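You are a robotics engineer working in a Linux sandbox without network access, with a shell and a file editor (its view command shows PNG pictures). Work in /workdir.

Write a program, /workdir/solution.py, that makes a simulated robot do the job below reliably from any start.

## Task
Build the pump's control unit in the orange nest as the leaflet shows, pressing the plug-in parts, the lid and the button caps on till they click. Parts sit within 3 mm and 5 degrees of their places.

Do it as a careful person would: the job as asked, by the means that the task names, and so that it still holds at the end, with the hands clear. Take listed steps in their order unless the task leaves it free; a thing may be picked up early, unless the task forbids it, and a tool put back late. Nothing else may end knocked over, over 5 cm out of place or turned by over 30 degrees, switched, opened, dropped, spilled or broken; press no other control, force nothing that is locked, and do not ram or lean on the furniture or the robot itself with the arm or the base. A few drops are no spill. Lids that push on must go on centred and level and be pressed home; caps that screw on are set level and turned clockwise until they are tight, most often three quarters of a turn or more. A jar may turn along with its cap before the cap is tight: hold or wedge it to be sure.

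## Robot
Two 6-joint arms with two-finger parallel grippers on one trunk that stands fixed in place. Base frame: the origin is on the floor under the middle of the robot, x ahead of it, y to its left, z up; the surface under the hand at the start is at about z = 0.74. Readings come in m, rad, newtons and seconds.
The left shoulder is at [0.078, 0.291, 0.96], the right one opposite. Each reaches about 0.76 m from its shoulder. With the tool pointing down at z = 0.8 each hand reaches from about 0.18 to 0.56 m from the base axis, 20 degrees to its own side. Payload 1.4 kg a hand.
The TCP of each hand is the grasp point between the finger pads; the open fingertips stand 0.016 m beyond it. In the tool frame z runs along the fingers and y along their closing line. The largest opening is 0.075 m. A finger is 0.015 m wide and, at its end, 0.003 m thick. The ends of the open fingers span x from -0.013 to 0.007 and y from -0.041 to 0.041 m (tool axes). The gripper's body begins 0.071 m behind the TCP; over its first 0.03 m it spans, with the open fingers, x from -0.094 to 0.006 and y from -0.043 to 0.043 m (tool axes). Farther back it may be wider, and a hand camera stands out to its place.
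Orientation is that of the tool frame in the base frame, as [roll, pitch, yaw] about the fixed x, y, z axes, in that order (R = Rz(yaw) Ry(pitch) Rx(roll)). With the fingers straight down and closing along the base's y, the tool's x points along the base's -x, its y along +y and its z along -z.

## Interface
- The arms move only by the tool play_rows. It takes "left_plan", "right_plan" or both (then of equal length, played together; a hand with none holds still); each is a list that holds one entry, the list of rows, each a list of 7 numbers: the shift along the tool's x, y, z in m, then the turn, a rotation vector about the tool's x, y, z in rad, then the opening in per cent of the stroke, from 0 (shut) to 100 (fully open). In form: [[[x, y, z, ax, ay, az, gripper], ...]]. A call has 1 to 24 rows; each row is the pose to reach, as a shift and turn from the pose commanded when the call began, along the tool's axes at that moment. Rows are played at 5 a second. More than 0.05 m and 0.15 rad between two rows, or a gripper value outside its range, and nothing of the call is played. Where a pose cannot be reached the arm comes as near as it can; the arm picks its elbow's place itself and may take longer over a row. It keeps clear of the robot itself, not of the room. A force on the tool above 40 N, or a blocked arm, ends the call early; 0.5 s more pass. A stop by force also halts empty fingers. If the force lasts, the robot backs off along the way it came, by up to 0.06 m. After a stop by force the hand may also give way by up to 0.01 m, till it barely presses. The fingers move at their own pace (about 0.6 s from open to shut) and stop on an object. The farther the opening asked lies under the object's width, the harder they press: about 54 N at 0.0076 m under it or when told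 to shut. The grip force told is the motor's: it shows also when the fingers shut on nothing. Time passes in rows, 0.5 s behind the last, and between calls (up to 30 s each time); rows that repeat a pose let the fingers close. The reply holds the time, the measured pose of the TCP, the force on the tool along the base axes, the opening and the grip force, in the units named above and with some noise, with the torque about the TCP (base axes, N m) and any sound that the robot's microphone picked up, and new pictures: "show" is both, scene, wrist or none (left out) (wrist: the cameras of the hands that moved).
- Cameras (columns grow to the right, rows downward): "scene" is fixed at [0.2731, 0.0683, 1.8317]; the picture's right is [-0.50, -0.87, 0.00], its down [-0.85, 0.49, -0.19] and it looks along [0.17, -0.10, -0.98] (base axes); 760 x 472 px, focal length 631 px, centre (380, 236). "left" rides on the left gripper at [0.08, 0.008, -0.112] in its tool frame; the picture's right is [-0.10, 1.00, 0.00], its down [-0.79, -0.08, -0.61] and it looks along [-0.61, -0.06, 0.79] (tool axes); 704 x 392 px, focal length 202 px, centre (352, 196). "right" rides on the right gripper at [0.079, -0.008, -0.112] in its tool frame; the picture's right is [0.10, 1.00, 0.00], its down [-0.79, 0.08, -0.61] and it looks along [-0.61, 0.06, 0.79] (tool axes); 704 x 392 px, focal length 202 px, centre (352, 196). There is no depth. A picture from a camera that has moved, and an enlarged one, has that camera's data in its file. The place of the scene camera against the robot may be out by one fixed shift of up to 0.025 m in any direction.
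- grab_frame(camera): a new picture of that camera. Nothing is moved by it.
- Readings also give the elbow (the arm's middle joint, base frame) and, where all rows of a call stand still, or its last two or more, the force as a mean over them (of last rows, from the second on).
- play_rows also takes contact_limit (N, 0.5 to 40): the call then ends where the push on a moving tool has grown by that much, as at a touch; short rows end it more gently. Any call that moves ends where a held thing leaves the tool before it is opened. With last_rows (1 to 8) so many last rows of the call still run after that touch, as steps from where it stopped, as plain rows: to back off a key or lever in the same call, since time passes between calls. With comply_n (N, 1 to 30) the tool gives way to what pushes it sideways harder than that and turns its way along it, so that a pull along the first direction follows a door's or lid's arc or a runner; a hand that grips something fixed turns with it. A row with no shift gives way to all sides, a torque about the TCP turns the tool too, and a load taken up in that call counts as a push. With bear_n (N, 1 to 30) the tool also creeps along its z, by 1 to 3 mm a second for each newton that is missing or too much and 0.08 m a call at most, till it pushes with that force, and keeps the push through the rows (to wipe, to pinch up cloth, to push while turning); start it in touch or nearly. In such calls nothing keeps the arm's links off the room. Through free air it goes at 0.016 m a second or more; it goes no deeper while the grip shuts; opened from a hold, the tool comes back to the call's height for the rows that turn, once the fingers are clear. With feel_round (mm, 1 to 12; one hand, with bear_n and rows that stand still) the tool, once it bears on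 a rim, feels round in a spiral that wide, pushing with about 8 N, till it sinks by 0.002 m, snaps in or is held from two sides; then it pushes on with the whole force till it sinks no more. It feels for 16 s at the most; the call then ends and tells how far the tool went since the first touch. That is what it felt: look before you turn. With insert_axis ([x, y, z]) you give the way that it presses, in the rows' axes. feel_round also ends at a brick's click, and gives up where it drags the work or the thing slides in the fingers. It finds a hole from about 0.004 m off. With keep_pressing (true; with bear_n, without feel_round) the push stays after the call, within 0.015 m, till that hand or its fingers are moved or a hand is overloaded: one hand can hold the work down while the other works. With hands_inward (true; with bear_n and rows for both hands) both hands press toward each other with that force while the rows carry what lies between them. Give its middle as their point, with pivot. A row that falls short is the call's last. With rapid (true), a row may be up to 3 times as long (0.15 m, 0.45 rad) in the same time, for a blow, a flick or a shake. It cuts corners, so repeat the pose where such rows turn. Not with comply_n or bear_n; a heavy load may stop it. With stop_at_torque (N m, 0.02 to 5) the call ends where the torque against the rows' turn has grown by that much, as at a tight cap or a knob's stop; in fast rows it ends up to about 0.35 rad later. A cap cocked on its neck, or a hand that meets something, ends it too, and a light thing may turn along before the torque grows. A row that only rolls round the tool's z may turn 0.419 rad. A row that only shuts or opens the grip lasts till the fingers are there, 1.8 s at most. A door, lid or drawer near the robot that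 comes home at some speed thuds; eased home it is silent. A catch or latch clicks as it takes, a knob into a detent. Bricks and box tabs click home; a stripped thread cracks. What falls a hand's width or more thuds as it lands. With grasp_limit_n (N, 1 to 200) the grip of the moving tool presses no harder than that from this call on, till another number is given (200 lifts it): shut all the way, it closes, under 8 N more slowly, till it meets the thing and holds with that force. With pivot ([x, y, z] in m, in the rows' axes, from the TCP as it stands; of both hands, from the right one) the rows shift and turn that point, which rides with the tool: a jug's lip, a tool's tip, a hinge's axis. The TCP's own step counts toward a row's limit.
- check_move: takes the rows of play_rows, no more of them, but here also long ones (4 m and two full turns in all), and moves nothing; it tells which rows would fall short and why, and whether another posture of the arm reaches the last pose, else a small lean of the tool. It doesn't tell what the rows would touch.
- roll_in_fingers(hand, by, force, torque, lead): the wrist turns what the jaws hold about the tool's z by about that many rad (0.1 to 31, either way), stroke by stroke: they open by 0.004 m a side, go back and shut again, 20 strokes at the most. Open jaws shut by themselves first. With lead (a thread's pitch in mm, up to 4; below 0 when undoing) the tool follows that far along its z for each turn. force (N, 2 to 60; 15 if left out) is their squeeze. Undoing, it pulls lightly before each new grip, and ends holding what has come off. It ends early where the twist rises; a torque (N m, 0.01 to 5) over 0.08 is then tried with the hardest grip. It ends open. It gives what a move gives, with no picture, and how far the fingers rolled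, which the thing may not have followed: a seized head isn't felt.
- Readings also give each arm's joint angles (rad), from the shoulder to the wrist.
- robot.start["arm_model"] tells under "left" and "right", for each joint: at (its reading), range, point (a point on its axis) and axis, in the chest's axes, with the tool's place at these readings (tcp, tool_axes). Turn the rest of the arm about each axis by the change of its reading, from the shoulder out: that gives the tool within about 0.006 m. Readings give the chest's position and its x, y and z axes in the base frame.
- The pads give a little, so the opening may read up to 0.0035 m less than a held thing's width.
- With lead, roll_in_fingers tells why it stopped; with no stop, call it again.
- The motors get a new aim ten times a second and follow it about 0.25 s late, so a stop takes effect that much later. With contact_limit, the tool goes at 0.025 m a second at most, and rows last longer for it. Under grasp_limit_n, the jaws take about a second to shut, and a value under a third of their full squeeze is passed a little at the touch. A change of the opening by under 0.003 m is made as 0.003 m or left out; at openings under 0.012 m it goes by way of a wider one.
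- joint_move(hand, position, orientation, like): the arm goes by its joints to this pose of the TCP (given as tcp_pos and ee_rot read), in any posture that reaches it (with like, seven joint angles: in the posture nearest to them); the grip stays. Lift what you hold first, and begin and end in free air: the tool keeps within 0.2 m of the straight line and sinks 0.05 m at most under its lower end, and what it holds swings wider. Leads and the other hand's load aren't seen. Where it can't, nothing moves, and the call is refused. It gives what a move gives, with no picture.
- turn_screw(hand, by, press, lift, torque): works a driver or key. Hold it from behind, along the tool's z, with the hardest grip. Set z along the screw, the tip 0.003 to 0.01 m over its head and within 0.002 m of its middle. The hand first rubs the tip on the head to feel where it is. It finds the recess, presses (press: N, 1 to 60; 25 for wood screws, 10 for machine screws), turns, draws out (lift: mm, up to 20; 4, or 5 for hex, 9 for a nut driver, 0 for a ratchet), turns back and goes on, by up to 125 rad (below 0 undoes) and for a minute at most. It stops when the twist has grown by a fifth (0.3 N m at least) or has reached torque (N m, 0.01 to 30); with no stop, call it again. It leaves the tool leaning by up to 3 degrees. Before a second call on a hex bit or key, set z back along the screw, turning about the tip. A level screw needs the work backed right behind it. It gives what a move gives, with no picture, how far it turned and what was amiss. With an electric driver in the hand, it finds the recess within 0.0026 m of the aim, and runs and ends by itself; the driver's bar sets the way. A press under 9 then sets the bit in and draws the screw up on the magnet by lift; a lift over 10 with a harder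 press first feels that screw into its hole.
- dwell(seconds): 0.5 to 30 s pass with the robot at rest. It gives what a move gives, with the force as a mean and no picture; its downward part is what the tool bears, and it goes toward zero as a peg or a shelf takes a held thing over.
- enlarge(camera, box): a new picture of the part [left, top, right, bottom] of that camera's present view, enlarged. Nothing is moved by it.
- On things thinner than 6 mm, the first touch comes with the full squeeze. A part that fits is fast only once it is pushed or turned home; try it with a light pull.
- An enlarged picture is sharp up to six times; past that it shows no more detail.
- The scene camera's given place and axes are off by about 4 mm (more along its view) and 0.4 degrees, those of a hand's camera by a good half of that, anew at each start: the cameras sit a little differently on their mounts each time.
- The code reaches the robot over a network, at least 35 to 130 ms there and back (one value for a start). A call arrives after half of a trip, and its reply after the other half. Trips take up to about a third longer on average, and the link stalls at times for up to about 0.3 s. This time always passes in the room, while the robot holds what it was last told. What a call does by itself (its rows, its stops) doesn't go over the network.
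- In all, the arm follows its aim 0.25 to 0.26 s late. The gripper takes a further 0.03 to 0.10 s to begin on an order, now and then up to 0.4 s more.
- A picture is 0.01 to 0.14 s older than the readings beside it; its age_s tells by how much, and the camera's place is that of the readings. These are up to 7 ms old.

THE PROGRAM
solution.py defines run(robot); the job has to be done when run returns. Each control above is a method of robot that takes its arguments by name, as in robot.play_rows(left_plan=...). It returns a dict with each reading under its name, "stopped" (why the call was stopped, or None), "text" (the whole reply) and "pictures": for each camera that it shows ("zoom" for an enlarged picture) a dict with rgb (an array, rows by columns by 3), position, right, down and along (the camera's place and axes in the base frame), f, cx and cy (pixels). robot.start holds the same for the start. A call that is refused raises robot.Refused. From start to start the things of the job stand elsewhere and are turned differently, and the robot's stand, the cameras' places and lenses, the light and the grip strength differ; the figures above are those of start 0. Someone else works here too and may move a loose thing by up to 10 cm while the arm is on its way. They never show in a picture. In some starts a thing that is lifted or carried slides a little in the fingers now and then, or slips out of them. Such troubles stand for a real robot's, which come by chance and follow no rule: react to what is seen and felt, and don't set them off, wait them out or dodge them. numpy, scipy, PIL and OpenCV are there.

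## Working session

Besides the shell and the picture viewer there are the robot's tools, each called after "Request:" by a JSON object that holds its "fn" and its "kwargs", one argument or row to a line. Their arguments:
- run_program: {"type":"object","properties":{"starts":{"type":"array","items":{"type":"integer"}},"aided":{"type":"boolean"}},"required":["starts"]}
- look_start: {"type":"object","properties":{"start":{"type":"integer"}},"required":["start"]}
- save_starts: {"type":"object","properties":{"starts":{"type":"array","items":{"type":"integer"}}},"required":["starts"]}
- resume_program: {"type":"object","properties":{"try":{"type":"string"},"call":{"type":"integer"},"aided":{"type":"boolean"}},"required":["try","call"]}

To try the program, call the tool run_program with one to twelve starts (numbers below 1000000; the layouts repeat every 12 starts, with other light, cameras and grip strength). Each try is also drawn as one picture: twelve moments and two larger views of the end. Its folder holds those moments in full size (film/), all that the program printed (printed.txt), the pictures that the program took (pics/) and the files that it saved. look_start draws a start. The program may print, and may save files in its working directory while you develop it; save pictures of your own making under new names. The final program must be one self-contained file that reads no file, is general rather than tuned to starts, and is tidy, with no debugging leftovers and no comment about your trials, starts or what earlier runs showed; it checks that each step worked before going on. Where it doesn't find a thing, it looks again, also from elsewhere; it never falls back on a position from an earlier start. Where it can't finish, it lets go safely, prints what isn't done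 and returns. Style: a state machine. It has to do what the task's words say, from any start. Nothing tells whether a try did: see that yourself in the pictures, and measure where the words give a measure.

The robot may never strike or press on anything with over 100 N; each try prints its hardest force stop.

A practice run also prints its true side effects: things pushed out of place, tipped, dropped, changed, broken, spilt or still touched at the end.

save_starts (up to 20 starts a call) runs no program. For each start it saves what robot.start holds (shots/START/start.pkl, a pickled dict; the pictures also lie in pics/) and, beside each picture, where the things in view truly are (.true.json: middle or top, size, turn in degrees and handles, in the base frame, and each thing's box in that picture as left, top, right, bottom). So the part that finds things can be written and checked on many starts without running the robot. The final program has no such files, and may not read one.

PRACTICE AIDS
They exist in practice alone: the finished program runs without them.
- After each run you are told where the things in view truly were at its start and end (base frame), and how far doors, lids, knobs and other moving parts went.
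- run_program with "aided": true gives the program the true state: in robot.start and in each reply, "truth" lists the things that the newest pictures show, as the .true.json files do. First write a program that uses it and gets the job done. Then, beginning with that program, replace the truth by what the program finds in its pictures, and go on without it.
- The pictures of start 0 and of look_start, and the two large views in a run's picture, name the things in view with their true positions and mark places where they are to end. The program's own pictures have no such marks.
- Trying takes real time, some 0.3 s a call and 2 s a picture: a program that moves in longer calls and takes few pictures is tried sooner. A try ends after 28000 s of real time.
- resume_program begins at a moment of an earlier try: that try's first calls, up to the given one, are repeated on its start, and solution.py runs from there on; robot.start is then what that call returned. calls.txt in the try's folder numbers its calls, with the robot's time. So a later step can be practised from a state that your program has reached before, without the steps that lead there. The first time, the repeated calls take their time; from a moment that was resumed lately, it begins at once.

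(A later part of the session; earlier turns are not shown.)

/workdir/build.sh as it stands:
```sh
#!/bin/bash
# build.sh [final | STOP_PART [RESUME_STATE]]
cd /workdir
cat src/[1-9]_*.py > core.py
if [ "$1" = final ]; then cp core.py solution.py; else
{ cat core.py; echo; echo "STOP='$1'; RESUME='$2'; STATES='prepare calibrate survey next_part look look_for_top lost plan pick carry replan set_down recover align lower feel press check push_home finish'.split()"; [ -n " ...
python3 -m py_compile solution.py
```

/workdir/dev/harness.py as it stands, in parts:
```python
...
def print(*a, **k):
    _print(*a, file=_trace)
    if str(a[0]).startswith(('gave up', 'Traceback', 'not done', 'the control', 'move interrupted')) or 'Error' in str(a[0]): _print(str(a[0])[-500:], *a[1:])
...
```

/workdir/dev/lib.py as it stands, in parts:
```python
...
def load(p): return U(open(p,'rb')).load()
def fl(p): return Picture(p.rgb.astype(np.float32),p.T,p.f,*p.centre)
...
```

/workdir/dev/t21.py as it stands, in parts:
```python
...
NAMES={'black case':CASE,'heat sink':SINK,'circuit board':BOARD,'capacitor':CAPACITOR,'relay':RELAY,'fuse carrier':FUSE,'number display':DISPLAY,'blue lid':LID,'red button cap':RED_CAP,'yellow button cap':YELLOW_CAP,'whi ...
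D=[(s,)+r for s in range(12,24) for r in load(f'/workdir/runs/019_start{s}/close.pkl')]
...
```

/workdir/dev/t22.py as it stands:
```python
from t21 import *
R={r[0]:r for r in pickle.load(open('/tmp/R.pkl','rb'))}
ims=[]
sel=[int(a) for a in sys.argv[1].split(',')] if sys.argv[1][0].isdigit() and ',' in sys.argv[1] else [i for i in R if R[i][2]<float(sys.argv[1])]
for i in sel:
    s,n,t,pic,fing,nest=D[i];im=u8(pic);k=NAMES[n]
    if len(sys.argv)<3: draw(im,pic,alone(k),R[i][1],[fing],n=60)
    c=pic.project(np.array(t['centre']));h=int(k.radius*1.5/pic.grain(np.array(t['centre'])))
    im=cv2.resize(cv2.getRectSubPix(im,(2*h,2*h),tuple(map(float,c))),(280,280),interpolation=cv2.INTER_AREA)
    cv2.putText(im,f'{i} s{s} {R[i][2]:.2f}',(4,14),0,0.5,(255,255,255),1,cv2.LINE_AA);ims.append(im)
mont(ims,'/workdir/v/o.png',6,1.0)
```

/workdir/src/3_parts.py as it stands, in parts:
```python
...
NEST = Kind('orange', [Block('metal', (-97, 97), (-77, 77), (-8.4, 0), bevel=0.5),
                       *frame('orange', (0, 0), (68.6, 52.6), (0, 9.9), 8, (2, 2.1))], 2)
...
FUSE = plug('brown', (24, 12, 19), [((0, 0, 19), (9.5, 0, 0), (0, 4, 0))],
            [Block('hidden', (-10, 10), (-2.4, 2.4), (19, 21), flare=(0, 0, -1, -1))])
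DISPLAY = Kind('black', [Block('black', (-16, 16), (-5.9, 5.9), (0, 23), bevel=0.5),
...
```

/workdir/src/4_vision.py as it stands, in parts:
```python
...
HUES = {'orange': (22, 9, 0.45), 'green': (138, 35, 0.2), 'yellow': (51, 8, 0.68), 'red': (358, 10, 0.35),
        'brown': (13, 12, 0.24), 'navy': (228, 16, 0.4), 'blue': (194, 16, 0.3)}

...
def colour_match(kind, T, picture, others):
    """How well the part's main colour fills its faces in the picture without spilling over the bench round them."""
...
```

View /workdir/v/o.png

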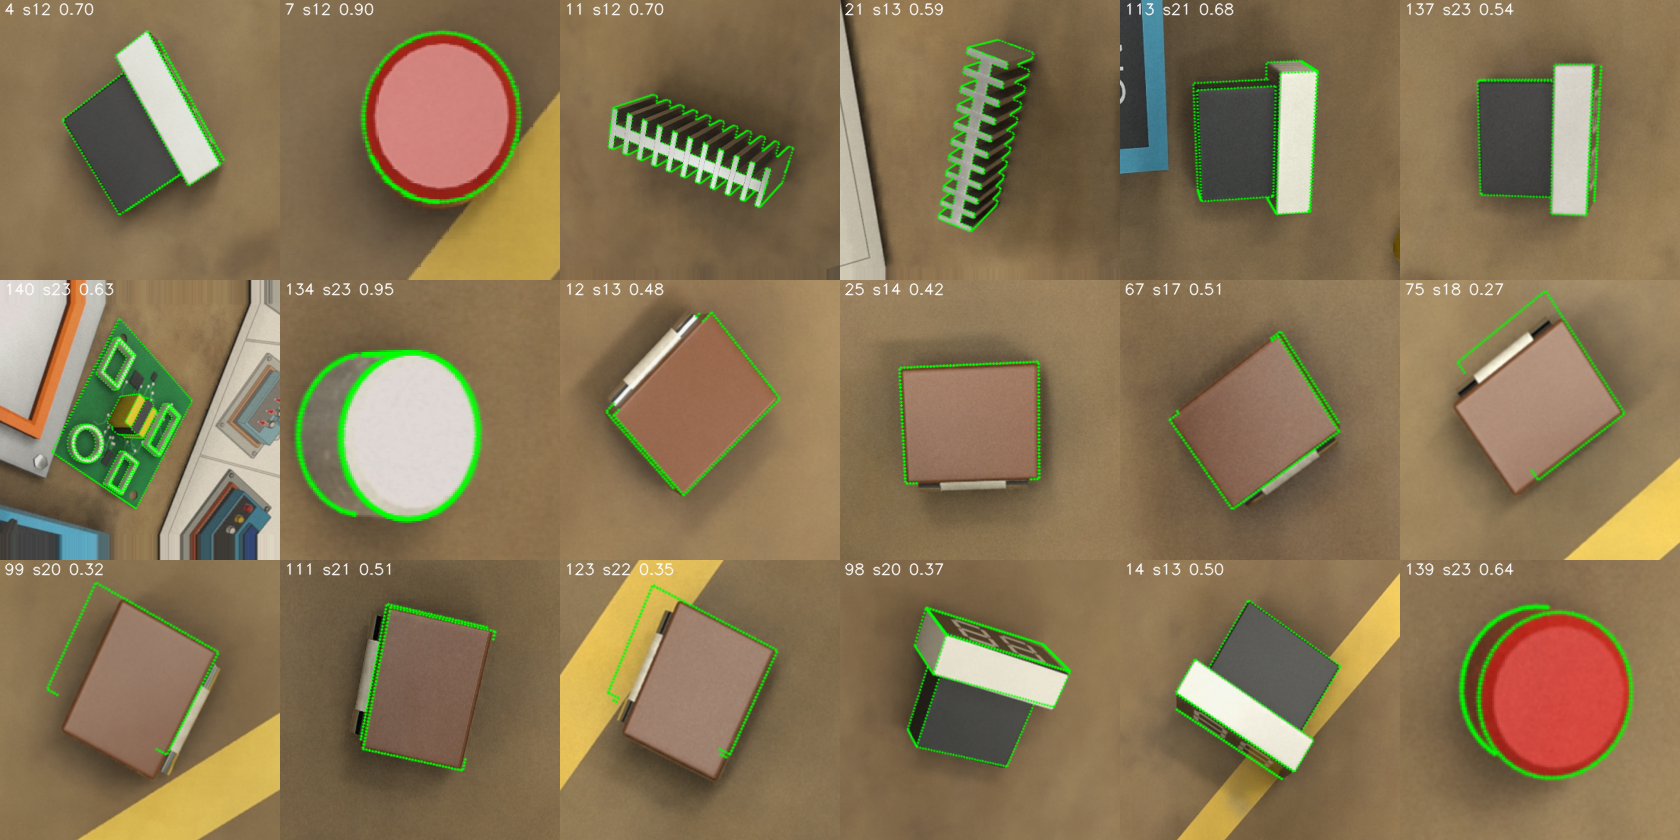

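```bash
cd /workdir; sed -i "s/\[Block('hidden', (-10, 10), (-2.4, 2.4), (19, 21), flare=(0, 0, -1, -1))\]/[Block('mirror', (-10, 10), (-2.3, 2.3), (19, 21), flare=(0, 0, -1.2, -1.2))]/" src/3_parts.py; sed -i "s/'brown': (13, 12, 0.24)/'brown': (14, 13, 0.22)/" src/4_vision.py; ./build.sh; cd dev; OMP_NUM_THREADS=1 python3 t21.py fuse,disp,sink; cat > /tmp/a.py <<'EOF'
from t21 import *
R={r[0]:r for r in pickle.load(open('/tmp/R.pkl','rb'))}
for w in ('fuse','disp','sink'):
  print(w,end=' ')
  for i in R:
    s,n,t,pic,fing,nest=D[i];k=NAMES[n]
    if w in n: print(f'{i}:{colour_match(k,R[i][1],fl(pic),[fing,(NEST.solids,nest)]):.2f}',end=' ')
  print()
EOF
PYTHONPATH=. python3 /tmp/a.py
```

```text
heat sink xy 1.4 dz -1.1+-1.5 70!11 59!21 76 68 73 73 73 67 64 67 70 27
fuse carr xy 1.6 dz -1.7+-2.4 82 53!12 48 62!42 67!52 47 35 75 39!99 55 33 56
number di xy 0.9 dz 0.5+-1.8 70 50 65 66 67 67 68 82 37 68!113 72 54
12 sTraceback (most recent call last):
  File "/tmp/a.py", line 1, in <module>
    from t21 import *
  File "/workdir/dev/t21.py", line 1, in <module>
    from lib import *
  File "/workdir/dev/lib.py", line 3, in <module>
    import core
  File "/workdir/core.py", line 12, in <module>
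    import cv2
ModuleNotFoundError: No module named 'cv2'
```

```bash
cd /workdir/dev; cp /tmp/a.py a.py; python3 a.py; python3 t22.py 12,42,52,75,99,123,141,142,143,98,78,83
```

```text
fuse 2:0.88 12:0.97 25:0.98 42:0.96 52:0.95 67:0.91 75:0.93 91:0.84 99:0.71 111:0.96 123:0.78 132:0.97 
disp 4:0.91 14:0.80 32:0.82 41:0.84 54:0.83 62:0.90 80:0.78 90:0.59 98:0.73 113:0.94 125:0.81 137:0.86 
sink 11:0.68 21:0.65 33:0.69 47:0.68 57:0.55 71:0.79 82:0.66 95:0.64 107:0.80 117:0.68 130:0.53 142:0.67 Traceback (most recent call last):
  File "/workdir/dev/t22.py", line 7, in <module>
    if len(sys.argv)<3: draw(im,pic,alone(k),R[i][1],[fing],n=60)
                                             ~^^^
KeyError: 141
```

```bash
cd /workdir/dev; python3 t22.py 12,42,52,75,99,123,142,98,14,137,21,25
```

```text
(no output)
```

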